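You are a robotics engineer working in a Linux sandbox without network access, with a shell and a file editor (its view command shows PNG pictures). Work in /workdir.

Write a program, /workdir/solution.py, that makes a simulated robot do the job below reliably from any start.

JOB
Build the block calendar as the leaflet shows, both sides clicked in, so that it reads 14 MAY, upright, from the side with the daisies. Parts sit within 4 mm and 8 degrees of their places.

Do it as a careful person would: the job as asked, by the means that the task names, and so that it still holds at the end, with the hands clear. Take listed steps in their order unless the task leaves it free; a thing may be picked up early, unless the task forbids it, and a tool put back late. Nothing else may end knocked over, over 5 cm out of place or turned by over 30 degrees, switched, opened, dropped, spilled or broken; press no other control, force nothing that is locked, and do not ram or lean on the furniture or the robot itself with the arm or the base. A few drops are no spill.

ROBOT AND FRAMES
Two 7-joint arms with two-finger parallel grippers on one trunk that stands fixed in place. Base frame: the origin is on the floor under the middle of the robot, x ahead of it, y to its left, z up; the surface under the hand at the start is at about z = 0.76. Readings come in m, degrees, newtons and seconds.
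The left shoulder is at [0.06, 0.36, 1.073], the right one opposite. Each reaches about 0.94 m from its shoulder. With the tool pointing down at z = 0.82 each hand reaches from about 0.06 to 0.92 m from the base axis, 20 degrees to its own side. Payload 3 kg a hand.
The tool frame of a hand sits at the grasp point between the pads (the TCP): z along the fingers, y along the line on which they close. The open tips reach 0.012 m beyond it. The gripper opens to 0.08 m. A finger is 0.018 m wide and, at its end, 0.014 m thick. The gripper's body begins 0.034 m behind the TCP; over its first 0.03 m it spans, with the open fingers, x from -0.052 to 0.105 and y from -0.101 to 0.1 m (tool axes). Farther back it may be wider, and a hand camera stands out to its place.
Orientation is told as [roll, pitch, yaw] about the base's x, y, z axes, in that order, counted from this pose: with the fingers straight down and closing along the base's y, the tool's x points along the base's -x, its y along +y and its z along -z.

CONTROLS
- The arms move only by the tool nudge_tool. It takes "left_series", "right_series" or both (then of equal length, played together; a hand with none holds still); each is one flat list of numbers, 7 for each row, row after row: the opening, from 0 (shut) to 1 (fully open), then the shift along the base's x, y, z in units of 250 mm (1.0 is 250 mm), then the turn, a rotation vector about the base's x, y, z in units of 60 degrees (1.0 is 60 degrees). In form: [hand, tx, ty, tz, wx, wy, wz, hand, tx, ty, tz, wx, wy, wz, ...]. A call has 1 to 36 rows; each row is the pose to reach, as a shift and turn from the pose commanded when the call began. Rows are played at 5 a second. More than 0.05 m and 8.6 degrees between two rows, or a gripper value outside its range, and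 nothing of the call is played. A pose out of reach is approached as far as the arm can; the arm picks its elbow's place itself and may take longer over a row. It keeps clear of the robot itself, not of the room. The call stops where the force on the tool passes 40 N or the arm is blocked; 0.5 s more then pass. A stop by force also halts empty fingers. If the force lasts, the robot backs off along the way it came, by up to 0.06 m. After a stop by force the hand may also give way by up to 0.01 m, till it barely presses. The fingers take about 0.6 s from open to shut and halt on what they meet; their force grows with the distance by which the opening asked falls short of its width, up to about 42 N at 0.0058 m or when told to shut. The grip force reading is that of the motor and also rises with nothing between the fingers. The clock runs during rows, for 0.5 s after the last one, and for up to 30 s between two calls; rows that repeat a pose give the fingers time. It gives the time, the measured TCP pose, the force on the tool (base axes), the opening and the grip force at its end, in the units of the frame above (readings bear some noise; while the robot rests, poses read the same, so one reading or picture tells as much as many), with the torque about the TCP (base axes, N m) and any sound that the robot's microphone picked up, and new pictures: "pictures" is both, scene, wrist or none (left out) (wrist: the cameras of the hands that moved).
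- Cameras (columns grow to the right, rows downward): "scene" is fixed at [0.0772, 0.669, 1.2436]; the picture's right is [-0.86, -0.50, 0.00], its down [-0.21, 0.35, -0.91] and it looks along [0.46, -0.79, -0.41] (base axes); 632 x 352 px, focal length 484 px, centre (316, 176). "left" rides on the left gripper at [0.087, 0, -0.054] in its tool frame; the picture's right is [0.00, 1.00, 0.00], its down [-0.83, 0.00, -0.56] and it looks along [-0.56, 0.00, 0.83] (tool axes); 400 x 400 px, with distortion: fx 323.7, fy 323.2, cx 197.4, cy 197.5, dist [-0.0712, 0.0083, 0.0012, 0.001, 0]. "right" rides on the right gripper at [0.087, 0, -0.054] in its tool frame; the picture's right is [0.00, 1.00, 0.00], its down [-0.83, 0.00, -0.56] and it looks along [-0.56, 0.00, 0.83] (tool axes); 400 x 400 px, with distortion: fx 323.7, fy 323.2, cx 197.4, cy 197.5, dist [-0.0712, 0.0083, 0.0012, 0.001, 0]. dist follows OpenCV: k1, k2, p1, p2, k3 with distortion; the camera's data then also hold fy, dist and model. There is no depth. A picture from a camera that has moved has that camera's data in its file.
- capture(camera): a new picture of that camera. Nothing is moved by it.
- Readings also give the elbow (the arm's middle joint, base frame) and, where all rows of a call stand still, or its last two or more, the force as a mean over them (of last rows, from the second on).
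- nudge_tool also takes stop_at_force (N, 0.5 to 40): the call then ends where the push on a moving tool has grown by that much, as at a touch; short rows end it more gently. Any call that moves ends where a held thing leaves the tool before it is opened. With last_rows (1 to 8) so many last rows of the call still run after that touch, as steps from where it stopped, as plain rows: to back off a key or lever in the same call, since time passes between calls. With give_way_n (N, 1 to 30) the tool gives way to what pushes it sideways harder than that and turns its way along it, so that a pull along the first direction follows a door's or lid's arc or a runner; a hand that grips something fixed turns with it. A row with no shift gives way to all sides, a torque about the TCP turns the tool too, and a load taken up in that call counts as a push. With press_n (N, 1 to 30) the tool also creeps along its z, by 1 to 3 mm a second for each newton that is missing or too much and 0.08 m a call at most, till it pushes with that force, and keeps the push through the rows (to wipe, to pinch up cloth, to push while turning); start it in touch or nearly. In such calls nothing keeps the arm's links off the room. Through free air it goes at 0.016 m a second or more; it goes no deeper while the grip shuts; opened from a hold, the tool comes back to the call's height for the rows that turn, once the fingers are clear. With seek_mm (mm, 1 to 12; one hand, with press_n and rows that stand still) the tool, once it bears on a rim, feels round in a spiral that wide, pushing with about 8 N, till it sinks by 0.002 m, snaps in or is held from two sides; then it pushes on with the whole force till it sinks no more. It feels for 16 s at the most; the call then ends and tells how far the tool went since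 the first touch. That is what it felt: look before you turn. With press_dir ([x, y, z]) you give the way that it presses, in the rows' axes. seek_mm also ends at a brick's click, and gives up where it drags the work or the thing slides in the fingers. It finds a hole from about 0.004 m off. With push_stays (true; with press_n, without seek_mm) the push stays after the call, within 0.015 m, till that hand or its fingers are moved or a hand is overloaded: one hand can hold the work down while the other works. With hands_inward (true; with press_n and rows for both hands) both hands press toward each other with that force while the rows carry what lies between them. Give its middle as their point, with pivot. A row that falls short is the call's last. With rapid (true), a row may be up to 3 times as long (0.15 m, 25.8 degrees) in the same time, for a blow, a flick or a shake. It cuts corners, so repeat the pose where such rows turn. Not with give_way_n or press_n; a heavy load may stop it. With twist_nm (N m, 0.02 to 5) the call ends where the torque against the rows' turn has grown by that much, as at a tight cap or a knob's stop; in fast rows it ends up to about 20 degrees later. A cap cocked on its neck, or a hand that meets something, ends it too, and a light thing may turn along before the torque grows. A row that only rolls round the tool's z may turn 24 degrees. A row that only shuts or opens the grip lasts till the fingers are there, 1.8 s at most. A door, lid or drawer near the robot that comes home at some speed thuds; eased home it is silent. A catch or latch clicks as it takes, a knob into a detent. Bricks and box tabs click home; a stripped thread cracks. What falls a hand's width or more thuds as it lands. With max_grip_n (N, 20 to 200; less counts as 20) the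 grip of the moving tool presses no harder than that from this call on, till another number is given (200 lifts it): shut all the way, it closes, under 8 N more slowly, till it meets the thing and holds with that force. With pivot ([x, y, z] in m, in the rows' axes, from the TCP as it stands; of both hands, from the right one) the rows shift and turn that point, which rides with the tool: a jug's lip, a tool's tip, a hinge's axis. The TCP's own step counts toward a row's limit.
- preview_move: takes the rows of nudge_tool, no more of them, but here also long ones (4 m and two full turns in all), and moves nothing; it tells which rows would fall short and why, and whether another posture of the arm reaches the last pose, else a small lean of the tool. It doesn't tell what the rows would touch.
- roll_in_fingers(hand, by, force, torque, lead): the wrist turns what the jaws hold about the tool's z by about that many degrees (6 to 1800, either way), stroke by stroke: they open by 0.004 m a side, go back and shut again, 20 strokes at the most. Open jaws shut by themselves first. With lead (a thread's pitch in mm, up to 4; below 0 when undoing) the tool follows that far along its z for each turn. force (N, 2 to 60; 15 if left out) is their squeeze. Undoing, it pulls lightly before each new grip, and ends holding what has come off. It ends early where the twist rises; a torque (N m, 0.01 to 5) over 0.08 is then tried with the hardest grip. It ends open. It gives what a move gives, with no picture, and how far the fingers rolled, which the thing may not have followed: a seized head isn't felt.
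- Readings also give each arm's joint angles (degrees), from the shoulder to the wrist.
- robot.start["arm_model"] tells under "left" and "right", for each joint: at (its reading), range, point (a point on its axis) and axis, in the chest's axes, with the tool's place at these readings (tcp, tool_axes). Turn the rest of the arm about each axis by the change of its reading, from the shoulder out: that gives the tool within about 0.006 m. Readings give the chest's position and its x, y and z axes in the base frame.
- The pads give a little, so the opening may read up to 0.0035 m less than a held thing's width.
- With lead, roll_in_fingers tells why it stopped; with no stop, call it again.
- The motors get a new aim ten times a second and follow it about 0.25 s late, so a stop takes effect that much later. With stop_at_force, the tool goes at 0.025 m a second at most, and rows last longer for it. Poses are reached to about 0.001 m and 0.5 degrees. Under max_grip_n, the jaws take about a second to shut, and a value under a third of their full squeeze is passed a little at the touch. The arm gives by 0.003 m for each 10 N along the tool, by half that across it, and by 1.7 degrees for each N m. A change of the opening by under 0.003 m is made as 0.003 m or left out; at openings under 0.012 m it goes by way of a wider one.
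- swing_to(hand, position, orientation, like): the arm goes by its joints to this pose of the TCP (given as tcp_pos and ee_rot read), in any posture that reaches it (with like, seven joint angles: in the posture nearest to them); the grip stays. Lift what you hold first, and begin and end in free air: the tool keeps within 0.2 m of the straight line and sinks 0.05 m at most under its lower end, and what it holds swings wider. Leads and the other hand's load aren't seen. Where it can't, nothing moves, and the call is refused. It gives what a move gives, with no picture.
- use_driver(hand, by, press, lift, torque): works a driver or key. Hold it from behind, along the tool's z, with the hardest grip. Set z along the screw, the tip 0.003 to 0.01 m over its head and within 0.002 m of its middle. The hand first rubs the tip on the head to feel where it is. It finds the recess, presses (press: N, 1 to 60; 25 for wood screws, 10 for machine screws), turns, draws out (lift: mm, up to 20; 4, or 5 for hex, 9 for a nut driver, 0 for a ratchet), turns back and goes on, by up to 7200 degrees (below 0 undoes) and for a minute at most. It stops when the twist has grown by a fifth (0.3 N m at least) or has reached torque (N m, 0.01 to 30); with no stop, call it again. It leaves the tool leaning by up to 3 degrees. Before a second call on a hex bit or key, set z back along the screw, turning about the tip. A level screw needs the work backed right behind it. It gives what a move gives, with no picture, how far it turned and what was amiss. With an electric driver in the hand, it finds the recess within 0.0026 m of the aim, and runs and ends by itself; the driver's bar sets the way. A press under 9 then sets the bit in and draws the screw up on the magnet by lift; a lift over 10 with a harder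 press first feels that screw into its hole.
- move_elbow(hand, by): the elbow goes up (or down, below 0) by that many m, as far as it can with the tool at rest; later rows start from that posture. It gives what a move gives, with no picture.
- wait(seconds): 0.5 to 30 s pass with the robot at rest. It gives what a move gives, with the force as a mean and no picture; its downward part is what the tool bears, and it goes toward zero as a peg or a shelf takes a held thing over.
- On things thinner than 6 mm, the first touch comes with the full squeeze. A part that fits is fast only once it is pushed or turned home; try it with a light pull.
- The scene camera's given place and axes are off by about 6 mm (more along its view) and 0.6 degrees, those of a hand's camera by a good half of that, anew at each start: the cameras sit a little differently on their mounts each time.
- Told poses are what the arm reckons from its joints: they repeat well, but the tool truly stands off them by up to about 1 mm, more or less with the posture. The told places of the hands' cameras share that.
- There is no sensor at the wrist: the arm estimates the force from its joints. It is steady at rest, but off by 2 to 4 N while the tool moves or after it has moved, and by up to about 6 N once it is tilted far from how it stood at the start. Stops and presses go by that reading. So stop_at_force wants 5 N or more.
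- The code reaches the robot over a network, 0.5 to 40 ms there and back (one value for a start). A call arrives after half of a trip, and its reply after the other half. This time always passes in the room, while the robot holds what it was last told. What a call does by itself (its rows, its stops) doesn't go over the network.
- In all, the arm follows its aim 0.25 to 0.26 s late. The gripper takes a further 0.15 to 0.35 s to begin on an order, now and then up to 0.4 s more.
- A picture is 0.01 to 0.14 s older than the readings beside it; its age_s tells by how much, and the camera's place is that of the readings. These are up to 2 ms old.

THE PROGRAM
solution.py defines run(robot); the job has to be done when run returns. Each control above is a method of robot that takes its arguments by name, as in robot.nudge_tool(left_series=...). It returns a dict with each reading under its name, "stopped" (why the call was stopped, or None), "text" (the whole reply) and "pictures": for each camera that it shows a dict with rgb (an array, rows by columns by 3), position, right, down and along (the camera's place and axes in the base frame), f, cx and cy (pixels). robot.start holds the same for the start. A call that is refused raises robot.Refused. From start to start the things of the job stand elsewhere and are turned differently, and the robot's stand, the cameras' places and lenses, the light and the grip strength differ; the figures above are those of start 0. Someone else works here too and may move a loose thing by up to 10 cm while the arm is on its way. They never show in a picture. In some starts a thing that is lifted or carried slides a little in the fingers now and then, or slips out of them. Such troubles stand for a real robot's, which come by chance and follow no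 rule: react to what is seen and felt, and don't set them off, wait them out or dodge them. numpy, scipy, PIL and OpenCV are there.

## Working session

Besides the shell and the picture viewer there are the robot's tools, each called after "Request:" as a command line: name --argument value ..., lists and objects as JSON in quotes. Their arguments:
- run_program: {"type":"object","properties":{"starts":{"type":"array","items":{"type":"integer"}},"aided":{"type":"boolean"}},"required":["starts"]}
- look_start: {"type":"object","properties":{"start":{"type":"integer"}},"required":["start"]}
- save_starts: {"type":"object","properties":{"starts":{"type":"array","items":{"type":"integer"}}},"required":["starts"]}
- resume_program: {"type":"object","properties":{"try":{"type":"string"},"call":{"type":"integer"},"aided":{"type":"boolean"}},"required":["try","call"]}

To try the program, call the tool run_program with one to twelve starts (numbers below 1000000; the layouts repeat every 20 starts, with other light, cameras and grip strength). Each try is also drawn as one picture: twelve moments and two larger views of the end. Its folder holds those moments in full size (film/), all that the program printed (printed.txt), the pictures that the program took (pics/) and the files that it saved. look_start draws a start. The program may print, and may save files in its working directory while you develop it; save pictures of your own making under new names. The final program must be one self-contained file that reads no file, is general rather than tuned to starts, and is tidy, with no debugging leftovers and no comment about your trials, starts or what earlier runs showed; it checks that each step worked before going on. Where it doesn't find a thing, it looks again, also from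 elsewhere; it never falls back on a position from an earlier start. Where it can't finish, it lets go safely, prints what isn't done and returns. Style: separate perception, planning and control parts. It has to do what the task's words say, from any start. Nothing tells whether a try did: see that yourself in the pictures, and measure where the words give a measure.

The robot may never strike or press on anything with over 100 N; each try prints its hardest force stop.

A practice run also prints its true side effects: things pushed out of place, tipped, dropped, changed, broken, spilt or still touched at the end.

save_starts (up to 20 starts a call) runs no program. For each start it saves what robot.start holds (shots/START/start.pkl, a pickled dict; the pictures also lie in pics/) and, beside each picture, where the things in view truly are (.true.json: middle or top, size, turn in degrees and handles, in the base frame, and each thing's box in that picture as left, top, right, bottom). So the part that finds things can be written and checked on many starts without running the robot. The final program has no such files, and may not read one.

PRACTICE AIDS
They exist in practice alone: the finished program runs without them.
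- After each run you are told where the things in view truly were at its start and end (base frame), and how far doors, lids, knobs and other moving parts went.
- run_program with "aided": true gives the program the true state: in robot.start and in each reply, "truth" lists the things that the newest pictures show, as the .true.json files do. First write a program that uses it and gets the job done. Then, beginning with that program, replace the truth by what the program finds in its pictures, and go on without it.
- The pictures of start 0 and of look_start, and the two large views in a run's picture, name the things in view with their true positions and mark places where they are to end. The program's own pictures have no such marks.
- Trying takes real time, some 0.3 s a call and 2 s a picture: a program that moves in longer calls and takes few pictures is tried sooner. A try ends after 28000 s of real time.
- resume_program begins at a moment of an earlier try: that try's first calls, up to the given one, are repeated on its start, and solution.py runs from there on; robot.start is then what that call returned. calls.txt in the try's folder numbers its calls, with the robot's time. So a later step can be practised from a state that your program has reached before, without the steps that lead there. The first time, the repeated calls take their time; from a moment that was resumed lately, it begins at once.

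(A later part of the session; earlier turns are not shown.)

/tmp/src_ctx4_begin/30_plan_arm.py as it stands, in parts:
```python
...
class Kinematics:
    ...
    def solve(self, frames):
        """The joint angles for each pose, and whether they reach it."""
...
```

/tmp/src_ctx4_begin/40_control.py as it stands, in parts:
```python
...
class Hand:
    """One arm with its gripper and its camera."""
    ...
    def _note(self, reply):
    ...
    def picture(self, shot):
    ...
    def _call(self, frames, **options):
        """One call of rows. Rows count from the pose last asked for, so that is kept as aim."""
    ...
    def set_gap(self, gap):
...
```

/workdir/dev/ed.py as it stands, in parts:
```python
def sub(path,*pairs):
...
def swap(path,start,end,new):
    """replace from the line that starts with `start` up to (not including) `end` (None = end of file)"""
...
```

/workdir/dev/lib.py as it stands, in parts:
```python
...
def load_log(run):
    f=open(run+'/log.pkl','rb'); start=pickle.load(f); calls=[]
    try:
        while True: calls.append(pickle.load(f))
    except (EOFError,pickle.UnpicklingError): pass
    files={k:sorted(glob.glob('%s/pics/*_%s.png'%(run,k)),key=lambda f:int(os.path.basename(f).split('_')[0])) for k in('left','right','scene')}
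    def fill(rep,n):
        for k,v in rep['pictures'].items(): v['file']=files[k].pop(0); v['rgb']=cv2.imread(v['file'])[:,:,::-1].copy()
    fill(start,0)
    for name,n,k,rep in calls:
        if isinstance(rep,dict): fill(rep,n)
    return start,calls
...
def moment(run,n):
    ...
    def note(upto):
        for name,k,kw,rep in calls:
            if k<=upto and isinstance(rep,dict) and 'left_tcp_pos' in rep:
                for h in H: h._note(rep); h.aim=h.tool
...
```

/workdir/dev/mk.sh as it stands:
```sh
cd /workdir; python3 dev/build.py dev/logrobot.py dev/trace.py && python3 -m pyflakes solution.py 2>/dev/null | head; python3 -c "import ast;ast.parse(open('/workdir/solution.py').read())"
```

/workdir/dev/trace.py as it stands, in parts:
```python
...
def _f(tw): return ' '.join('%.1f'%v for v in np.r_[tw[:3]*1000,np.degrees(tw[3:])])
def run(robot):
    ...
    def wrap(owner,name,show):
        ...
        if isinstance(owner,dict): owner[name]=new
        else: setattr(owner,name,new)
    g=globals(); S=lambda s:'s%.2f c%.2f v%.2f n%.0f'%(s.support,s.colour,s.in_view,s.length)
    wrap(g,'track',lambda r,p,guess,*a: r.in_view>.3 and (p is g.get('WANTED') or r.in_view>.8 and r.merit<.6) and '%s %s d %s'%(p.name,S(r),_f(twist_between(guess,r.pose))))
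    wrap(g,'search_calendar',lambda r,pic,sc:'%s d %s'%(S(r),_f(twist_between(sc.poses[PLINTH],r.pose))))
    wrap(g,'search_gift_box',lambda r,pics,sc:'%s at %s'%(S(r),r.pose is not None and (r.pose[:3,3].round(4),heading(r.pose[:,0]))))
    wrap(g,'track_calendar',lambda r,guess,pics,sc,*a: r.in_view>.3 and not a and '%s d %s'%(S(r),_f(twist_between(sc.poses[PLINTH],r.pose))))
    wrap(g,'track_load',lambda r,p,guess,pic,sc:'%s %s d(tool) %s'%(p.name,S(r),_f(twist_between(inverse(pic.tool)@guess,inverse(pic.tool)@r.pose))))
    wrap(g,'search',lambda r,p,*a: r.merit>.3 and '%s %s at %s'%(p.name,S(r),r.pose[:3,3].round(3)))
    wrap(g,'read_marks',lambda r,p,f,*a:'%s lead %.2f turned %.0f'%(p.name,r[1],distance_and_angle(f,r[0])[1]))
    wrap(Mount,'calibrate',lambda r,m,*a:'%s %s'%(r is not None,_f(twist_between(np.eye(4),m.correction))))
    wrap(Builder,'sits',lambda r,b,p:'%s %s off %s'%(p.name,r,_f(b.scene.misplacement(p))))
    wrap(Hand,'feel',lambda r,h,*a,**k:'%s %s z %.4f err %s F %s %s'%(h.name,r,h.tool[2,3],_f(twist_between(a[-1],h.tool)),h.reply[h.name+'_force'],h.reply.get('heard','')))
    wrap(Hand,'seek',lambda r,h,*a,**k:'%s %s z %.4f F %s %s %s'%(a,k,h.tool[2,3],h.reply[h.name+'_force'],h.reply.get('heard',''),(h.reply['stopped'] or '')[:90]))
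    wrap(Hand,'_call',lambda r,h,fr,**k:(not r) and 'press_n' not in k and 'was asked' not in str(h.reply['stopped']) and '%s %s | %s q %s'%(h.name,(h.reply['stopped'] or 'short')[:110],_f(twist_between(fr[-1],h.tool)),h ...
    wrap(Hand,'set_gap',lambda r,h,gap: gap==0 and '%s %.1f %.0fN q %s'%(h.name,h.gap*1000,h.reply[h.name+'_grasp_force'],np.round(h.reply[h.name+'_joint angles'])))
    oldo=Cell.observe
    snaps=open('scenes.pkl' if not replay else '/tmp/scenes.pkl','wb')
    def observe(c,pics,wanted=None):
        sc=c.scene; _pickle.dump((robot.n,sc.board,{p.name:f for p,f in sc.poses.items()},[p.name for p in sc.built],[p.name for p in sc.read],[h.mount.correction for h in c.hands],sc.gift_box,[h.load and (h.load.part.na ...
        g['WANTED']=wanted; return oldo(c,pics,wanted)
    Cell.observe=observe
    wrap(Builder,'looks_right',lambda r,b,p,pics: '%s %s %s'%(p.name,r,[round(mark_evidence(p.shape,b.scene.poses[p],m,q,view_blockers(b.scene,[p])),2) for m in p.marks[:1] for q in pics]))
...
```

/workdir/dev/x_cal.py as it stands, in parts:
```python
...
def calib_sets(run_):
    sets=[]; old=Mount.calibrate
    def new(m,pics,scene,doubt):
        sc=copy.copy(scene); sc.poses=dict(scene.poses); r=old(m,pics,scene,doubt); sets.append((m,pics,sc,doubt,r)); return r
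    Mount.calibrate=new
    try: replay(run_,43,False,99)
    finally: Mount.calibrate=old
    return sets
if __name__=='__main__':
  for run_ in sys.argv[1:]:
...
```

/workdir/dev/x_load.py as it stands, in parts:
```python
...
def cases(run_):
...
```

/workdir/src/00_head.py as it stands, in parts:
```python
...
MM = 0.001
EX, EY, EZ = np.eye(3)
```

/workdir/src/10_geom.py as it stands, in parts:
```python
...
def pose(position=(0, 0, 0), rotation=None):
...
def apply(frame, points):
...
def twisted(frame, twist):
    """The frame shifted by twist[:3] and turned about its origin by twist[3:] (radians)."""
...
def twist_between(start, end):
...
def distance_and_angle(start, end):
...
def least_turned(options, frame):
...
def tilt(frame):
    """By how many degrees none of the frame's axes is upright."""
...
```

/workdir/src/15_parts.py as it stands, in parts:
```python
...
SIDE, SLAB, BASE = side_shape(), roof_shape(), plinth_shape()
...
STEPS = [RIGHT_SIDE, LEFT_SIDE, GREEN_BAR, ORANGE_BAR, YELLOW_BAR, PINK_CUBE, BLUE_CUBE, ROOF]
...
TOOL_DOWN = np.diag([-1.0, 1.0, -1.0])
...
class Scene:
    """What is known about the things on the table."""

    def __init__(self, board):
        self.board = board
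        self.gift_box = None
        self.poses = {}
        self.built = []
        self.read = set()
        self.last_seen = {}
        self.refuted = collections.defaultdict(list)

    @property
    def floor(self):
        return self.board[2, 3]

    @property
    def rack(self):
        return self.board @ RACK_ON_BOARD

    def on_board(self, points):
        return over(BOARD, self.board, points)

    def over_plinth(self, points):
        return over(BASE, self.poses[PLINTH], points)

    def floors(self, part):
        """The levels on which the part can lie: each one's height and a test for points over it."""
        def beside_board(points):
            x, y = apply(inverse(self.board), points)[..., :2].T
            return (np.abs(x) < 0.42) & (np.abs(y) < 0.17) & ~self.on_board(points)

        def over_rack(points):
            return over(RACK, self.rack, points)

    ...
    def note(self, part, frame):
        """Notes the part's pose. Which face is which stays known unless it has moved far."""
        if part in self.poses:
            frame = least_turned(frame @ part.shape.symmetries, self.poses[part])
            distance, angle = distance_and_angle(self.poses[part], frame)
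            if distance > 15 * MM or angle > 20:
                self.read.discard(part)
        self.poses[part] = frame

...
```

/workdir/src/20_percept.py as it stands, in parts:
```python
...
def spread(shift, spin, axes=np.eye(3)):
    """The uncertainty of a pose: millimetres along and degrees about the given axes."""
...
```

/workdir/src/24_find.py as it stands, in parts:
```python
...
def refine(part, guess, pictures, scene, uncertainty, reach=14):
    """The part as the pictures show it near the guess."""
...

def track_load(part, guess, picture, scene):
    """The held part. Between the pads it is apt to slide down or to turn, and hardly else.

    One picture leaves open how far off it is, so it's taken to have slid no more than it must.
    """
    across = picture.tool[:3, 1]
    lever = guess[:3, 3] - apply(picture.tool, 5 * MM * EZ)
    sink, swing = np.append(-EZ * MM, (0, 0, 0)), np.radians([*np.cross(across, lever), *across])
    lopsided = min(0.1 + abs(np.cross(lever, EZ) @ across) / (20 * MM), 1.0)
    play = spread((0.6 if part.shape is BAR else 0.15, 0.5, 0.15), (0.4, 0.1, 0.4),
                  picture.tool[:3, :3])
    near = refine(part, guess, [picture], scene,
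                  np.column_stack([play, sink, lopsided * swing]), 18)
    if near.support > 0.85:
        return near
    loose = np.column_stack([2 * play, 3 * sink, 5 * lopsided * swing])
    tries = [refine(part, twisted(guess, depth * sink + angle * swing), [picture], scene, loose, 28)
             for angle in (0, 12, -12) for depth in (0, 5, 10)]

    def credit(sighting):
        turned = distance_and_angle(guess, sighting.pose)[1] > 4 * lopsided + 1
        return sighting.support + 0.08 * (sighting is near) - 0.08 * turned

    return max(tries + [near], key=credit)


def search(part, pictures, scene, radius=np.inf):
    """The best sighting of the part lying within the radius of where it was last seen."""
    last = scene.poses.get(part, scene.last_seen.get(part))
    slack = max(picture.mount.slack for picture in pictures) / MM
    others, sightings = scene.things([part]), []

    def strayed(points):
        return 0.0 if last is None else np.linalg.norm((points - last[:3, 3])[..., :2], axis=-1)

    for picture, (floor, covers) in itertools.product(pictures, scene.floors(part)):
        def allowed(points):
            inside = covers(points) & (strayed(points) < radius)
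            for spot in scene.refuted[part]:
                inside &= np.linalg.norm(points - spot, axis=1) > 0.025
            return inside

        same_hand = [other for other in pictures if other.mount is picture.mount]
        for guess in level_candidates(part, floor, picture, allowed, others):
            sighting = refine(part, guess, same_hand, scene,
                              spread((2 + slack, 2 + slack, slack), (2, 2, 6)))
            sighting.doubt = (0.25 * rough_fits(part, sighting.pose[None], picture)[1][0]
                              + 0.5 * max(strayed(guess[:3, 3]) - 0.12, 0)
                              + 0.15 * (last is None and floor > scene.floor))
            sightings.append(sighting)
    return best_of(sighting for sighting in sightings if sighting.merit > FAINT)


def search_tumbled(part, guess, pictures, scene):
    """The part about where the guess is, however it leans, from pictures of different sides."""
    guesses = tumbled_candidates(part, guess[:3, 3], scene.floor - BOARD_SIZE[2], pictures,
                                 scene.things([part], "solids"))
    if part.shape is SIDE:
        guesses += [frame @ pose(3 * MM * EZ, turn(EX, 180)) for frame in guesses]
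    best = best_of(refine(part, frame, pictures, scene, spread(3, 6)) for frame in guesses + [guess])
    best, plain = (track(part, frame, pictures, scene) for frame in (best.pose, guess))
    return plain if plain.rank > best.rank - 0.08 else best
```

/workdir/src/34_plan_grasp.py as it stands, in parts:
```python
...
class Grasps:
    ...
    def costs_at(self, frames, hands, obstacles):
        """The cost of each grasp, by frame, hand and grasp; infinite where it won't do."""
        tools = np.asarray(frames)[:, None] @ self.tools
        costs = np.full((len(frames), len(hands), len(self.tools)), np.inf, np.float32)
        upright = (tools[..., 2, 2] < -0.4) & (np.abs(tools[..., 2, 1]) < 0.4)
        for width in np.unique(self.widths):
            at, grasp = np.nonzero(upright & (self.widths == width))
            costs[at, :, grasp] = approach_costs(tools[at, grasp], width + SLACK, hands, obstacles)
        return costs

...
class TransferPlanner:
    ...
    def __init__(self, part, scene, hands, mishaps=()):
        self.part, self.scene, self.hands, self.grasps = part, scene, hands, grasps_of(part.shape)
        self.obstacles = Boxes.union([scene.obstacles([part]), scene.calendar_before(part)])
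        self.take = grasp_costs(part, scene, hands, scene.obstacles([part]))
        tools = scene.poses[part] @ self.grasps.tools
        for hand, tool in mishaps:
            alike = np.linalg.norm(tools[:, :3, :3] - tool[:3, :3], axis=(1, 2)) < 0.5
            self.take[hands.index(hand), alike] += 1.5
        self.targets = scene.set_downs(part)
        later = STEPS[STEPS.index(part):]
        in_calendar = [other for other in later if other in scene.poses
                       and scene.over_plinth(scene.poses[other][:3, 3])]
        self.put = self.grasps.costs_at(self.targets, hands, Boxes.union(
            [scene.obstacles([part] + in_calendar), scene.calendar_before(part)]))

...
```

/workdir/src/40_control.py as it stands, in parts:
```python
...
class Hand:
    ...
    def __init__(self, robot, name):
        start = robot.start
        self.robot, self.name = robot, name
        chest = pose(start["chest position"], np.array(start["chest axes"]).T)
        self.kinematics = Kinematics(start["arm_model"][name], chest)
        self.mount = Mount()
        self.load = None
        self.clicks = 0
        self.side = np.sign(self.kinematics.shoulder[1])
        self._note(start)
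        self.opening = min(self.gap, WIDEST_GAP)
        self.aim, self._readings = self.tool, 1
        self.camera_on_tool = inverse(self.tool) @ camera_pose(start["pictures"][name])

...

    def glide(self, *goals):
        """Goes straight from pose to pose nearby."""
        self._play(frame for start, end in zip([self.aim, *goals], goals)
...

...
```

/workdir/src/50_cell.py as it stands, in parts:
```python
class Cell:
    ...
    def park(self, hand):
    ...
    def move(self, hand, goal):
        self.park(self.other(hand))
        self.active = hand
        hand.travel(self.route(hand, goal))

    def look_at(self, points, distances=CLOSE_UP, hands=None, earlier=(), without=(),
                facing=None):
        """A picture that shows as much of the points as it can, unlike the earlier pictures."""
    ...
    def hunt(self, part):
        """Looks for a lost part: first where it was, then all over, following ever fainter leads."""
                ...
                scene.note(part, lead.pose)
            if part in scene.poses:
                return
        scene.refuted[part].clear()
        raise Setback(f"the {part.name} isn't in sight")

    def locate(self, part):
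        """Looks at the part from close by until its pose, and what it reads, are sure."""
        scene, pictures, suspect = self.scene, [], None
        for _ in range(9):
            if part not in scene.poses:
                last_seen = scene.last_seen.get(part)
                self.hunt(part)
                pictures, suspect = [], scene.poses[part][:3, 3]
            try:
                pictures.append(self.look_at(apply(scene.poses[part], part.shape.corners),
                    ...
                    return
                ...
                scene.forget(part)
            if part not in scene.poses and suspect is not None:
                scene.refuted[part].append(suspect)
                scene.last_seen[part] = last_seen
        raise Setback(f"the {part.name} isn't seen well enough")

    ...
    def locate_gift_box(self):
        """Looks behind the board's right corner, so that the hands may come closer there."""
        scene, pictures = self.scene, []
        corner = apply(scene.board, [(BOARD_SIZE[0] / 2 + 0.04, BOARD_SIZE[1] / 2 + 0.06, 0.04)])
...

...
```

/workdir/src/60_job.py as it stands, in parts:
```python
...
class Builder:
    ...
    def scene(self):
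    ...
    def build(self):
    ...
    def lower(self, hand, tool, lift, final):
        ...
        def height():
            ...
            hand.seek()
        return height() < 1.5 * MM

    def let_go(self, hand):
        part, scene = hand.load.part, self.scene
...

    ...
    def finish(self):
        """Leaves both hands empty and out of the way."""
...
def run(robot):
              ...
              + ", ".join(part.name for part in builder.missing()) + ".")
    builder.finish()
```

```bash
cd /workdir; cat > /tmp/e4.py <<'EOF'
exec(open('/workdir/dev/ed.py').read())
sub('15_','''        if part in self.poses:
            self.last_seen[part] = self.poses.pop(part)
        self.read.discard(part)
''','''        """Notes that the part isn't where it was thought to be."""
        if part in self.leads:
            self.false_leads[part].append(self.leads.pop(part))
        elif part in self.poses:
            self.last_seen[part] = self.poses[part]
        self.poses.pop(part, None)
        self.read.discard(part)
''','''        self.refuted = collections.defaultdict(list)
''','''        self.leads = {}
        self.false_leads = collections.defaultdict(list)
''','''    """What is known about the things on the table."""
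''','''    """What is known about the things on the table.

    read: the parts of which it is known which face is which
    leads: where a lost part seemed to be from afar, until a closer look bears that out
    """
''')
sub('24_','scene.refuted[part]','scene.false_leads[part]')
sub('50_','''            if part in scene.poses:
                return
        scene.refuted[part].clear()
''','''            if part in scene.poses:
                scene.leads[part] = scene.poses[part][:3, 3]
                return
        scene.false_leads[part].clear()
''','scene, pictures, suspect = self.scene, [], None','scene, pictures = self.scene, []',
'''                last_seen = scene.last_seen.get(part)
                self.hunt(part)
                pictures, suspect = [], scene.poses[part][:3, 3]
''','''                self.hunt(part)
                pictures = []
''','''                    scene.refuted[part].clear()
''','''                    scene.leads.pop(part, None)
                    scene.false_leads[part].clear()
''','''            if part not in scene.poses and suspect is not None:
                scene.refuted[part].append(suspect)
                scene.last_seen[part] = last_seen
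''','')
EOF
python3 /tmp/e4.py; cat dev/x_load.py; python3 dev/x_load.py 024_start10 024_start8 024_start18 024_start0 024_start13 | cut -c1-170
```

```text
exec(open('/workdir/dev/lib.py').read())
import re
TN={v:k for k,v in NAMES.items()}
def cases(run_):
    fresh=False
    for l in open('/workdir/runs/%s/trace.txt'%run_):
        if 'TRANSFER' in l: fresh=True
        m=re.match(r'\[(\d+).*track_load (.*?) s\d.*d\(tool\) (.*)',l)
        if m and fresh:
            fresh=False; n=int(m[1]); part=BYNAME[m[2]]; d=np.array([float(v) for v in m[3].split()]); d=np.r_[d[:3]*MM,np.radians(d[3:])]
            sc,H,pic=moment(run_,n); p=pic(n); h=[h for h in H if h.load]
            if not h: continue
            h=h[0]; L=h.load.pose; g=pose(L[:3,3]-d[:3],cv2.Rodrigues(-d[3:])[0]@L[:3,:3])
            yield n,part,p.tool@g,p,sc,h
if __name__=='__main__':
  for run_ in sys.argv[1:]:
    for n,part,g,p,sc,h in cases(run_):
        R=p.tool[:3,:3]; out=[]
        for x,z in ((.15,1),(2,.2),(2,2)):
            s=refine(part,g,[p],sc,spread((x,.5,z),(.4,.5,.4),R),18); d=twist_between(g,s.pose)[:3]@R*1000
            out.append('s%.2f %4.1f %4.1f %4.1f'%(s.support,*d))
        T=[t for k,t in p.truth.items() if k==TN.get(part)]
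        print(run_[4:],n,h.name[0],part.name[:6].ljust(6),'%4.0f'%np.degrees(tool_yaw(p.tool)),' | '.join(out),'| true',((np.array(T[0]['centre'])-g[:3,3])@R*1000).round(0) if T else '')
start10 59 r right   180 s0.88 -0.1 -0.1 -1.3 | s0.97 -2.2 -0.1 -0.1 | s0.92 -1.8 -0.1 -0.5 | true 
start10 81 l left s   -0 s0.94 -0.0  0.1 -0.6 | s0.95 -0.5  0.1 -0.0 | s0.94 -0.1  0.1 -0.5 | true 
start10 112 r green   105 s0.80 -0.1 -0.2 -0.6 | s1.00 -0.9 -0.1  0.0 | s1.00 -1.1 -0.1  0.2 | true [0. 1. 0.]
start10 144 r orange  105 s0.56 -0.1 -0.3 -1.6 | s1.00 -2.6 -0.1  0.1 | s1.00 -2.8 -0.1  0.3 | true [-1.  1.  0.]
start10 179 r yellow  107 s0.88 -0.1 -0.2 -1.5 | s1.00 -2.0 -0.2 -0.1 | s0.94 -1.1 -0.2 -0.8 | true [-0.  0. -1.]
start10 211 r pink c   94 s0.56 -0.0  0.3 -2.5 | s0.87 -3.0 -0.4 -0.4 | s0.98 -2.4 -0.3 -1.3 | true [-2.  0. -0.]
start10 244 r pink c   93 s0.79 -0.1  0.5 -3.2 | s1.00 -2.8 -0.1 -0.3 | s1.00 -2.2 -0.1 -1.0 | true [-2.  1.  0.]
start10 277 r pink c   94 s0.64 -0.1  0.5 -2.1 | s0.93 -3.0 -0.2 -0.5 | s0.96 -2.6 -0.2 -0.9 | true [-1.  0. -1.]
start10 311 r pink c  -87 s1.00 -0.1 -0.3  0.2 | s0.97 -0.1 -0.3  0.1 | s1.00 -0.6 -0.3  0.7 | true [-2. -1.  0.]
start10 331 r blue c   93 s1.00  0.1 -0.2 -0.2 | s1.00  0.2 -0.2 -0.1 | s0.94  0.4 -0.2 -0.5 | true [ 1. -0.  1.]
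start10 351 r roof     93 s0.31 -0.0 -0.0  0.2 | s0.85 -3.2  0.0  0.0 | s0.82 -3.2  0.0  0.0 | true [-2.  0. -1.]
start10 388 r roof     93 s0.56 -0.3 -0.1  0.4 | s0.99 -1.6 -0.1  0.1 | s0.99 -1.7 -0.1  0.3 | true [-1.  1.  0.]
start8 75 r roof     90 s0.58  0.2  1.2  0.9 | s0.83  1.6  1.0 -0.0 | s0.83  1.6  1.0 -0.0 | true [3. 1. 0.]
start8 93 r right    -0 s0.81 -0.0  1.0 -0.4 | s0.99 -1.2  1.0  0.0 | s0.93 -2.3  1.1  0.6 | true 
start8 116 l left s   -0 s0.99 -0.0  0.4  0.8 | s0.89  0.9  0.4  0.2 | s0.99 -0.5  0.4  1.2 | true 
start8 137 r green   106 s0.76  0.1  1.0  1.4 | s0.94  1.9  0.9  0.0 | s1.00  1.7  1.0  0.2 | true [ 4.  2. -0.]
start8 178 r orange  105 s0.67 -0.1  0.8 -1.4 | s1.00 -1.7  0.9 -0.0 | s0.94 -1.4  0.9 -0.5 | true [-0.  1. -1.]
start8 210 r yellow  105 s0.77  0.0  1.0  0.7 | s1.00  1.2  1.0 -0.1 | s1.00  1.8  1.0 -0.5 | true [ 3.  1. -1.]
start8 244 r pink c   90 s1.00 -0.0  1.1 -1.4 | s0.87 -0.8  0.9 -0.4 | s1.00  0.0  1.1 -1.4 | true [ 1.  2. -1.]
start8 265 l blue c   30 s0.94  0.1  0.5  0.3 | s0.97  0.3  0.5  0.1 | s0.97  0.2  0.5  0.2 | true [-0. -0.  1.]
start8 284 r blue c   89 s0.98 -0.1  1.0 -1.0 | s1.00 -0.8  0.9 -0.2 | s1.00 -0.3  1.0 -0.7 | true [-0.  1.  1.]
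start8 317 r blue c   89 s0.53 -0.0  0.5 -0.7 | s0.87  0.9  1.0 -0.3 | s0.97  1.9  1.0 -1.4 | true [ 4.  1. -0.]
start8 337 r roof     89 s0.91  0.4  1.0  0.4 | s0.94  0.8  1.0  0.1 | s0.94  0.8  1.0  0.1 | true [ 3.  1. -0.]
start18 59 l blue c    0 s0.99  0.1  0.3 -0.7 | s0.93 -0.1  0.3 -0.4 | s0.99  0.4  0.3 -1.0 | true [ 1.  1. -1.]
start18 77 l right     0 s0.88 -0.0  0.2 -0.8 | s0.88 -1.0  0.3 -0.1 | s0.90 -0.6  0.2 -0.5 | true 
start18 99 l left s    0 s0.93  0.0  0.3 -0.1 | s0.93  0.0  0.3 -0.0 | s0.99  0.2  0.3 -0.3 | true 
start18 123 r green   105 s0.90 -0.0  0.2 -0.6 | s0.96 -0.6  0.2 -0.0 | s0.90 -0.2  0.2 -0.5 | true [-0.  1. -1.]
start18 154 r orange   30 s1.00 -0.1 -0.0 -0.1 | s1.00 -0.4 -0.0  0.2 | s1.00 -1.2 -0.0  0.8 | true [ 1.  1. -0.]
start18 171 r orange  106 s0.94 -0.1  0.3 -1.6 | s1.00 -1.7  0.3 -0.1 | s0.94 -1.1  0.3 -0.8 | true [-2.  2. -0.]
start18 204 l yellow -104 s1.00 -0.0  0.2  0.3 | s0.99  0.1  0.2  0.1 | s1.00 -0.4  0.3  0.6 | true [ 0. -0. -1.]
start18 238 l pink c  -90 s0.61 -0.0  0.9 -0.7 | s0.89 -2.1  0.3  0.3 | s0.86 -2.4  0.3  0.6 | true [-1.  0. -1.]
start18 273 r blue c   90 s1.00  0.0  0.2 -0.9 | s0.76 -1.1  0.0 -0.3 | s0.94  0.3  0.3 -0.7 | true [ 0.  1. -1.]
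start18 290 r blue c   91 s0.44 -0.0 -1.0  1.9 | s0.40  3.4 -0.1 -0.1 | s0.44  1.1 -0.7  1.3 | true [-12.   2.   9.]
start18 323 r blue c   90 s1.00 -0.0  0.3  0.3 | s1.00 -0.0  0.3  0.2 | s1.00 -0.1  0.3  0.4 | true [-1.  1.  1.]
start18 344 l roof    -90 s0.78 -0.2  0.7 -1.3 | s0.78 -1.0  0.1  0.1 | s0.78 -1.0  0.4  0.6 | true [ 0. -0.  0.]
start0 59 l orange   30 s0.92  0.0 -0.0  1.9 | s0.72  2.2 -0.0  0.1 | s0.95 -0.1 -0.0  2.0 | true [ 1. -1.  1.]
start0 80 r yellow    0 s0.99 -0.1  0.0 -0.5 | s0.99 -0.9  0.0 -0.0 | s0.99 -0.8  0.0 -0.1 | true [-0. -0. -1.]
start0 98 r right     0 s1.00 -0.0 -0.8 -0.7 | s1.00 -0.5 -0.8  0.0 | s1.00 -0.5 -0.8  0.0 | true 
start13 57 l right    -0 s0.99  0.0 -0.4  0.3 | s0.99  0.2 -0.4  0.1 | s0.96 -1.2 -0.3  1.0 | true 
start13 78 l left s    1 s0.98 -0.0 -0.4  0.2 | s0.98 -0.1 -0.4  0.1 | s0.98 -0.5 -0.4  0.5 | true 
start13 99 r green   106 s0.80 -0.1 -0.6 -0.9 | s0.91 -1.2 -0.7  0.0 | s1.00 -1.5 -0.8  0.3 | true [-1. -1.  1.]
start13 208 l orange -104 s0.90 -0.0 -0.2 -0.8 | s0.94 -1.1 -0.3  0.0 | s1.00 -1.3 -0.3  0.3 | true [-0. -1. -0.]
start13 247 r yellow  106 s0.97  0.0 -1.0  0.1 | s1.00  0.1 -1.0  0.0 | s1.00  0.0 -1.0  0.1 | true [-1. -1. -0.]
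start13 278 r pink c   91 s0.67 -0.1 -0.9 -0.2 | s1.00 -1.0 -1.1  0.3 | s1.00 -1.1 -1.2  0.4 | true [-2. -2.  1.]
start13 298 l blue c  -89 s0.86 -0.1 -0.2 -1.6 | s0.91 -1.1 -0.5 -0.3 | s0.98 -0.3 -0.3 -1.4 | true [ 1. -1. -1.]
```

```bash
cd /workdir; cat > /tmp/e5.py <<'EOF'
exec(open('/workdir/dev/ed.py').read())
swap('24_','def track_load(','def search(','''def track_load(part, guess, picture, scene):
    """The held part. Between the pads it is apt to slide down or to turn, and hardly else."""
    across = picture.tool[:3, 1]
    lever = guess[:3, 3] - apply(picture.tool, 5 * MM * EZ)
    sink, swing = np.append(-EZ * MM, (0, 0, 0)), np.radians([*np.cross(across, lever), *across])
    lopsided = min(0.1 + abs(np.cross(lever, EZ) @ across) / (20 * MM), 1.0)
    play = spread((1.3, 0.6, 0.2), (0.4, 0.1, 0.4), picture.tool[:3, :3])
    near = refine(part, guess, [picture], scene,
                  np.column_stack([play, 0.6 * sink, lopsided * swing]), 18)
    if near.support > SHARP and distance_and_angle(guess, near.pose)[0] < 3.5 * MM:
        return near
    loose = np.column_stack([1.5 * play, 3 * sink, 5 * lopsided * swing])
    tries = [refine(part, twisted(guess, depth * sink + angle * swing), [picture], scene, loose, 28)
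             for angle in (0, 12, -12) for depth in (0, 5, 10)]

    def credit(sighting):
        turned = distance_and_angle(guess, sighting.pose)[1] > 4 * lopsided + 1
        risen = sighting.pose[2, 3] > guess[2, 3] + 1.5 * MM
        return sighting.support + 0.08 * (int(sighting is near) - int(turned) - int(risen))

    return max(tries + [near], key=credit)


''')
sub('60_','        return height() < 1.5 * MM\n','''        return height() < (1.5 if part.shape is SIDE and abs(tool[2, :3] @ hand.load.pose[:3, 2]) > 0.5
                           else 5) * MM
''')
EOF
python3 /tmp/e5.py; python3 - <<'EOF'
import sys; sys.argv=['x']; __name__='x'
exec(open('/workdir/dev/x_load.py').read())
for run_ in ['024_start10','024_start8','024_start18','024_start0','024_start13']:
    out=[]
    for n,part,g,p,sc,h in cases(run_):
        s=track_load(part,g,p,sc); d=twist_between(g,s.pose); R=p.tool[:3,:3]
        out.append('%s %.2f %.1f %.1f %.0f°'%(part.name[:2],s.support,*(d[:3]@R*1000)[::2],np.degrees(np.linalg.norm(d[3:]))))
    print(run_,' | '.join(out))
EOF
```

```text
024_start10 ri 0.95 -1.9 -0.5 0° | le 0.94 -0.3 -0.3 0° | gr 1.00 -1.2 0.2 0° | or 1.00 -2.6 0.1 0° | ye 0.94 -1.3 -0.7 0° | pi 0.96 -2.3 -1.4 1° | pi 1.00 -2.2 -1.0 1° | pi 0.98 -2.7 -0.9 0° | pi 0.96 -0.5 0.8 0° | bl 0.94 0.4 -0.4 1° | ro 0.85 -3.2 0.2 0° | ro 0.99 -1.6 0.2 0°
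024_start8 ro 0.83 1.6 0.1 0° | ri 0.99 -1.3 0.1 0° | le 0.99 -0.4 1.0 0° | gr 1.00 1.8 0.1 0° | or 1.00 -1.4 -0.4 0° | ye 1.00 1.3 -0.2 0° | pi 0.93 -0.1 -1.5 0° | bl 0.92 0.2 0.1 0° | bl 0.97 -0.4 -0.8 0° | bl 0.97 1.8 -1.3 1° | ro 0.90 0.8 0.4 0°
024_start18 bl 0.95 0.4 -1.1 0° | ri 0.90 -0.7 -0.5 0° | le 0.95 0.1 -0.2 0° | gr 0.96 -0.4 -0.3 0° | or 1.00 -0.8 0.5 0° | or 1.00 -1.4 -0.5 0° | ye 1.00 -0.2 0.4 0° | pi 0.89 -2.3 0.5 0° | bl 0.89 0.3 -0.7 0° | bl 0.74 -0.7 2.3 0° | bl 1.00 -0.1 0.3 0° | ro 0.80 -1.0 0.4 0°
024_start0 or 0.95 -0.8 2.5 1° | ye 0.99 -0.8 -0.1 0° | ri 1.00 -0.5 0.1 0°
024_start13 ri 0.99 0.1 0.2 0° | le 0.98 -0.3 0.3 0° | gr 1.00 -1.4 0.2 0° | or 0.94 -1.0 0.0 0° | ye 0.91 0.0 0.1 0° | pi 1.00 -1.1 0.4 0° | bl 0.98 -0.5 -1.4 1°
```

```bash
cd /workdir; cat > /tmp/e6.py <<'EOF'
exec(open('/workdir/dev/ed.py').read())
swap('60_','        return height() < (1.5 if','    def let_go','        return height() < 5 * MM\n\n')
EOF
python3 /tmp/e6.py; python3 - <<'EOF'
exec(open('/workdir/dev/lib.py').read())
import pickle
for run in sorted(glob.glob('/workdir/runs/0(19|2*'.replace('(19|',''))+glob.glob('/workdir/runs/019*')):
    f=open(run+'/log.pkl','rb'); st=pickle.load(f); calls=[]
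    try:
        while True: calls.append(pickle.load(f))
    except Exception: pass
    out=[]
    for h in('left','right'):
        Q=np.array([[n,*rep[h+'_joint angles'],*rep[h+'_tcp_pos']] for nm,n,k,rep in calls if isinstance(rep,dict) and h+'_joint angles' in rep])
        w=np.abs(Q[:,3])>80; out.append('%s q1 %.0f..%.0f q3 %.0f..%.0f'%(h[0],Q[:,1].min(),Q[:,1].max(),Q[:,3].min(),Q[:,3].max()))
        if w.any():
            i=np.argmax(w); out.append('\n    first at %s\n    prev %s n=%d\n'%(Q[i].round(2),Q[i-1].round(2),w.sum()))
    print(run[14:],' '.join(out))
print(st['arm_model']['left']['range'])
EOF
```

```text
019_start1 l q1 -51..37 q3 -34..48 r q1 -43..32 q3 -21..54
019_start19 l q1 -64..27 q3 5..44 r q1 -42..28 q3 -20..55
019_start2 l q1 -50..45 q3 -18..45 r q1 -63..23 q3 -13..56
019_start3 l q1 -146..38 q3 -17..145 
    first at [ 121.   -145.2    43.8   126.7   145.8   -36.7    68.6     6.      0.42    0.52    1.05]
    prev [119.    -5.    57.1   50.8   78.8  -45.6   65.7  -38.4    0.69  -0.     0.89] n=68
 r q1 -41..38 q3 -20..55
020_start1 l q1 -8..18 q3 -15..12 r q1 -9..9 q3 -14..7
020_start19 l q1 -44..23 q3 6..44 r q1 -42..28 q3 -20..55
020_start2 l q1 -47..40 q3 -1..45 r q1 -138..20 q3 -13..122 
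    first at [ 121.   -137.4    51.9   121.5   144.8   -44.     74.4    11.9     0.42   -0.52    1.05]
    prev [118.    -2.9   62.9   51.8   89.6  -52.8   49.6  -25.1    0.6    0.09   0.8 ] n=28
Traceback (most recent call last):
  File "<stdin>", line 4, in <module>
FileNotFoundError: [Errno 2] No such file or directory: '/workdir/runs/021_start19/log.pkl'
```

```bash
cd /workdir; cat > solution.py <<'EOF'
def run(robot):
    s=robot.start
    print(s['left_joint angles'],s['left_tcp_pos'],s['left_ee_rot'],s['left_elbow'],s['t'])
    r=robot.swing_to(hand='left',position=list(s['left_tcp_pos']),orientation=list(s['left_ee_rot']),like=[10,-15,10,130,0,60,20])
    print(r['text'][:700])
    r=robot.nudge_tool(left_series=[1,0,0,0,0,0,0]*2)
    print(r['left_joint angles'],r['left_tcp_pos'],r['left_ee_rot'])
    r=robot.nudge_tool(left_series=sum([[1,.1*i,-.1*i,-.03*i,0,0,0] for i in range(1,12)],[]))
    print(r['left_joint angles'],r['left_tcp_pos'],r['left_ee_rot'],r['stopped'])
EOF
sed -n 118,124p runs/019_start3/calls.txt | cut -c1-150
```

```text
118 216.1 s capture
119 218.2 s nudge_tool
120 218.2 s capture
121 224.5 s nudge_tool
122 229.0 s nudge_tool
123 229.0 s capture
124 230.8 s nudge_tool
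```

Request:
resume_program --try "019_start3" --call 121 --aided true

```text
start 3: the program ran to its end; ended at 234 s after 3 calls; force stops 0; side effects: none; picture: runs/025_start3/film.png
truly, at the start (base frame, m): green month bar middle [0.73, -0.102, 0.772], turned 60.0 degrees; orange month bar middle [0.69, -0.005, 0.772], turned -53.0 degrees; yellow month bar middle [0.545, -0.083, 0.772], turned -56.0 degrees; pink date cube middle [0.657, 0.208, 0.785], turned 41.0 degrees; blue date cube middle [0.655, 0.392, 0.785], turned 167.0 degrees; calendar roof middle [0.57, 0.06, 0.771], turned -90.0 degrees; calendar side middle [0.715, 0.333, 0.809], turned -90.0 degrees; calendar side middle [0.715, 0.287, 0.809], turned -90.0 degrees; calendar plinth middle [0.677, 0.11, 0.78], turned -90.0 degrees; teal work board middle [0.645, 0.11, 0.77], turned -90.0 degrees; box lid middle [0.87, -0.26, 0.857], turned -90.0 degrees; gift box middle [0.87, -0.26, 0.808], turned -90.0 degrees; calendar leaflet middle [0.876, 0.109, 0.893], turned -90.0 degrees; blue card offcut middle [0.91, -0.121, 0.76], turned -28.0 degrees
truly, at the end (base frame, m): green month bar middle [0.701, 0.109, 0.788], turned 90.0 degrees; orange month bar middle [0.69, -0.005, 0.772], turned -53.0 degrees; yellow month bar middle [0.545, -0.083, 0.772], turned -56.0 degrees; pink date cube middle [0.657, 0.208, 0.785], turned 41.0 degrees; blue date cube middle [0.655, 0.392, 0.785], turned 167.0 degrees; calendar roof middle [0.57, 0.06, 0.771], turned -90.0 degrees; calendar side middle [0.688, 0.152, 0.811], turned -91.0 degrees; calendar side middle [0.688, 0.066, 0.811], turned -91.0 degrees; calendar plinth middle [0.68, 0.109, 0.78], turned -90.0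 degrees; teal work board middle [0.645, 0.11, 0.77], turned -90.0 degrees; calendar leaflet middle [0.876, 0.109, 0.893], turned -90.0 degrees; long marker cap middle [0.871, 0.432, 0.775], turned 83.0 degrees; white pencil middle [0.925, 0.437, 0.774], turned 83.0 degrees; lilac crystal pen middle [0.905, 0.448, 0.774], turned 85.0 degrees; black twin marker middle [0.936, 0.424, 0.775], turned 83.0 degrees; beaded pen middle [0.955, 0.408, 0.775], turned 85.0 degrees
truly, parts that move: lemon print bag clip lever turns from 0 (shut) to 20 (open) degrees: -0 at the start, -0 to -0 on the way, -0 at the end; top right drawer cabinet drawer slides from 0 (shut) to 315 (open) mm: 0 at the start, 0 to 0 on the way, 0 at the end; embosser lever turns from -22 (shut) to 2 (open) degrees: -22 at the start, -22 to -22 on the way, -22 at the end; second right drawer cabinet drawer slides from 0 (shut) to 315 (open) mm: 0 at the start, 0 to 0 on the way, 0 at the end
[-145.2, 43.8, 126.7, 145.8, -36.7, 68.6, 6.0] [0.4195, 0.5199, 1.0499] [0.1, 0.0, 0.2] [-0.0529, 0.519, 1.3351] 224.5
t: 229.9
left_tcp_pos: [0.4193, 0.5195, 1.0497]
left_ee_rot: [0.2, 0.0, 0.0]
left_force: [-1.7, -0.6, 0.3]
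left_moment: [0.05, -0.17, 0.03]
left_finger_gap: 0.08
left_grasp_force: 0.0
left_joint angles: [-4.3, -27.3, -18.7, 148.2, -10.2, 58.1, -15.6]
left_elbow: [-0.0171, 0.3809, 1.39]
right_tcp_pos: [0.4201, -0.5199, 1.0499]
right_ee_rot: [0.0, 0.1, 0.1]
right_force: [1.2, -0.4, -1.3]
right_moment: [0.1, 0.16, 0.04]
right_finger_gap: 0.08
right_grasp_force: 0.1
right_joint angles: [-40.7, -26.6, 16.0, 147.9, 8.3, 58.1, -30.8]
right_elbow: [0.021, -0.297, 1.391]
chest position: [0.0002, 0.0, 1.073]
chest axes: [[1.0, 0.0, -0.0001], [0.0, 1.0, 0.0], [0.0001, 0.0, 1.0]]
[-4.3, -27.3, -18.7, 148.2, -10.2, 58.1, -15.6] [0.4192, 0.5195, 1.0496] [0.3, 0.0, 0.0]
[12.6, 22.5, -2.6, 103.4, 0.9, 54.2, 9.8] [0.6943, 0.2459, 0.9681] [0.3, 0.0, 0.0] None
```

```bash
cd /workdir; cat > /tmp/e7.py <<'EOF'
exec(open('/workdir/dev/ed.py').read())
sub('40_','''    def glide(self''','''    @property
    def wound_up(self):
        """Tells whether the upper arm's joints have gone round to near their stops."""
        return abs(self.reply[self.name + "_joint angles"][2]) > 85

    def unwind(self):
        """Swings the arm into its usual posture; the tool ends where it is."""
        angles = Rotation.from_matrix(self.aim[:3, :3] @ TOOL_DOWN).as_euler("xyz", degrees=True)
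        usual = np.degrees(self.kinematics.solve(self.aim[None])[0][0])
        with contextlib.suppress(self.robot.Refused):
            self._note(self.robot.swing_to(hand=self.name, position=self.aim[:3, 3].tolist(),
                                           orientation=angles.tolist(), like=usual.tolist()))
            self.aim, self._readings = self.tool, 1

    def glide(self''')
sub('50_','''        self.active = hand
        hand.travel''','''        self.active = hand
        if hand.wound_up and not hand.load:
            self.park(hand)
            hand.unwind()
        hand.travel''')
sub('34_','''            self.take[hands.index(hand), alike] += 1.5
''','''            same_spot = ((np.linalg.norm(tools[:, :3, 3] - tool[:3, 3], axis=1) < 7 * MM)
                         & (np.abs(tools[:, :3, 1] @ tool[:3, 1]) > 0.9))
            self.take[hands.index(hand), alike] += 1.0
            self.take[:, same_spot] += 1.0
''','(np.abs(tools[..., 2, 1]) < 0.4)','(np.abs(tools[..., 2, 1]) < 0.65)')
sub('60_','''    builder.finish()
''','''    finally:
        builder.finish()
''')
EOF
python3 /tmp/e7.py; grep -h -B3 "slipped out" runs/0*/trace.txt | grep -E "left the tool|slipped|TRANSFER" | cut -c1-190 | sed 's/the commanded pose is now the measured one//' | head -40
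```

```text
[209 377s] _call right stopped in row 9 (right hand): the held thing left the tool;  | -0.3 0.3 -2.7 0.0 0.2 0.1 q [24.0, 49.9, 30.3, 84.9, -22.4, 4
[209 377s] >> Trying again: the pink cube slipped out.
[185 368s] _call left stopped in row 7 (left hand): the held thing left the tool;  | 2.7 1.0 10.8 0.2 0.0 0.1 q [-23.6, 39.6, 35.5, 118.4, -29.4, 30
[185 368s] >> Not finished, as the green bar slipped out of the fingers. Not in place: green bar, orange bar, yellow bar, pink cube, blue cube, roof.
[116 220s] _call right stopped in row 6 (right hand): the held thing left the tool;  | 0.2 -0.2 -0.7 -0.2 0.0 -0.2 q [-2.9, 62.9, 51.8, 89.7, -52.9,
[116 220s] >> Trying again: the green bar slipped out of the fingers.
[231 423s] _call left stopped in row 6 (left hand): the held thing left the tool;  | -0.6 0.3 -21.7 0.0 0.1 0.1 q [4.5, 45.2, 29.6, 86.0, -37.4, 66.
[231 423s] >> Trying again: the pink cube slipped out of the fingers.
[260 498s] _call right stopped in row 18 (right hand): the held thing left the tool;  | -34.4 -93.5 24.7 0.0 0.1 -29.9 q [-124.1, -33.0, 141.4, 107.
[260 498s] >> Trying again: the roof slipped out of the fingers.
[272 513s] _call right stopped in row 6 (right hand): the held thing left the tool;  | 0.2 -0.5 0.4 0.1 -0.1 -0.0 q [-125.1, -42.7, 142.6, 110.1, 39
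[272 513s] >> Trying again: the roof slipped out of the fingers.
[119 232s] _call left stopped in row 8 (left hand): the held thing left the tool;  | 17.3 107.8 -0.0 0.1 0.0 0.4 q [-108.5, -38.2, 131.0, 114.5, 40.
[119 232s] >> Trying again: the left side slipped out of the fingers.
[258 494s] _call right stopped in row 7 (right hand): the held thing left the tool;  | -127.3 -190.6 23.5 0.3 -0.0 -90.5 q [-89.0, -55.8, 100.4, 116
[258 494s] >> Trying again: the blue cube slipped out of the fingers.
```

```bash
cd /workdir; cat > dev/chaos.py <<'EOF'
_run2=run
def run(robot):
    """dev only: lets go of carried parts at random moments, to exercise the recovery"""
    rng=np.random.default_rng(int(robot.start['pictures']['scene']['rgb'].sum())%100003+CHAOS_SEED)
    plan={p:('rise' if rng.random()<.35 else 'travel') for p in STEPS if rng.random()<CHAOS_P}
    oldplay=Hand._play; state={}
    def play(h,frames,**k):
        frames=list(frames)
        if h.load and not k and not h.lost_load and plan.get(h.load.part)==state.get('phase') and h.load.part in plan:
            i=int(rng.integers(len(frames)//2 if state['phase']=='rise' else 2,max(len(frames)-1,3)))
            del plan[h.load.part]
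            if not oldplay(h,frames[:i]): return False
            h.opening=min(h.load.width+.012,.08); h._call((frames[i:]+frames[-1:]*4)[:4]); h.set_gap(0)
            TRACE('CHAOS dropped',h.load.part.name,state['phase'],h.tool[:3,3].round(3))
            if not h.lost_load: return oldplay(h,frames[-1:]) if distance_and_angle(h.aim,frames[-1])[0]<.04 else False
            return False
        return oldplay(h,frames,**k)
    Hand._play=play
    for name in('rise','travel'):
        def mk(name,old):
            def new(h,*a):
                state['phase']=name
                try: return old(h,*a)
                finally: state['phase']=None
            return new
        setattr(Hand,name,mk(name,getattr(Hand,name)))
    _run2(robot)
EOF
cat > dev/mkc.sh <<'EOF'
cd /workdir; echo "CHAOS_P=${1:-0.5}; CHAOS_SEED=${2:-0}" > /tmp/chaos_cfg.py; python3 dev/build.py dev/logrobot.py dev/trace.py /tmp/chaos_cfg.py dev/chaos.py; python3 -c "import ast;ast.parse(open('/workdir/solution.py').read())"
EOF
python3 - <<'EOF'
exec(open('/workdir/dev/ed.py').read())
sub('dev/trace.py','''    wrap(g,'read_marks\'''','''    wrap(g,'search_tumbled',lambda r,p,guess,pics,sc:'%s %s n=%d at %s tilt %.0f d %s'%(p.name,S(r),len(pics),r.pose[:3,3].round(3),tilt(r.pose),_f(twist_between(guess,least_turned(r.pose@p.shape.symmetries,guess)))))
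    wrap(Hand,'unwind',lambda r,h:'%s q %s'%(h.name,h.reply[h.name+'_joint angles']))
    wrap(Cell,'hunt',lambda r,c,p:'%s lead %s'%(p.name,c.scene.poses[p][:3,3].round(3)))
    wrap(g,'read_marks\'''',"r.merit>.3 and '%s %s at %s'%(p.name,S(r),r.pose[:3,3].round(3))","r.merit>.25 and '%s %s dbt%.2f at %s'%(p.name,S(r),r.doubt,r.pose[:3,3].round(3))")
EOF
sh dev/mk.sh; cat dev/smoke.py; python3 dev/smoke.py /workdir/runs/024_start10 2>&1 | tail -5; python3 dev/tr.py tmp | tail
```

```text
exec(open('/workdir/dev/lib.py').read())
replay(sys.argv[1],int(sys.argv[2]) if len(sys.argv)>2 else 10**9,True,99)
[48] diverged at 49: nudge_tool
[23] calibrate True -1.1 -0.4 -1.5 -0.2 0.1 -0.1
[43] calibrate True 0.0 -1.7 3.6 0.0 0.2 -0.1
[43] track blue cube s0.32 c0.34 v1.00 n57 d -1.1 -0.7 1.2 0.1 1.1 0.3
[43] search green bar s0.70 c0.98 v1.00 n14 dbt0.00 at [ 0.695 -0.358  0.772]
[44] _call right short | -25.7 257.5 -30.4 -4.9 -31.4 24.8 q [-11.7, 38.6, 34.2, 111.1, -86.4, 24.0, -131.2]
[45] _call right short | -6.7 259.0 5.0 -9.1 -30.9 39.4 q [-11.7, 38.6, 34.2, 111.1, -86.4, 24.0, -131.2]
[46] _call right short | 13.4 259.0 11.1 -14.0 -16.5 37.5 q [-11.7, 38.6, 34.2, 111.1, -86.4, 24.0, -131.2]
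[47] _call right short | 4.1 259.0 -28.1 -14.0 -16.5 37.5 q [-11.7, 38.6, 34.2, 111.1, -86.4, 24.0, -131.2]
[48] _call right short | 78.6 420.5 -4.5 0.1 -0.2 30.0 q [-1.4, 56.9, 41.3, 85.9, -68.0, 28.0, -137.5]
[48] >> diverged at 49: nudge_tool
```

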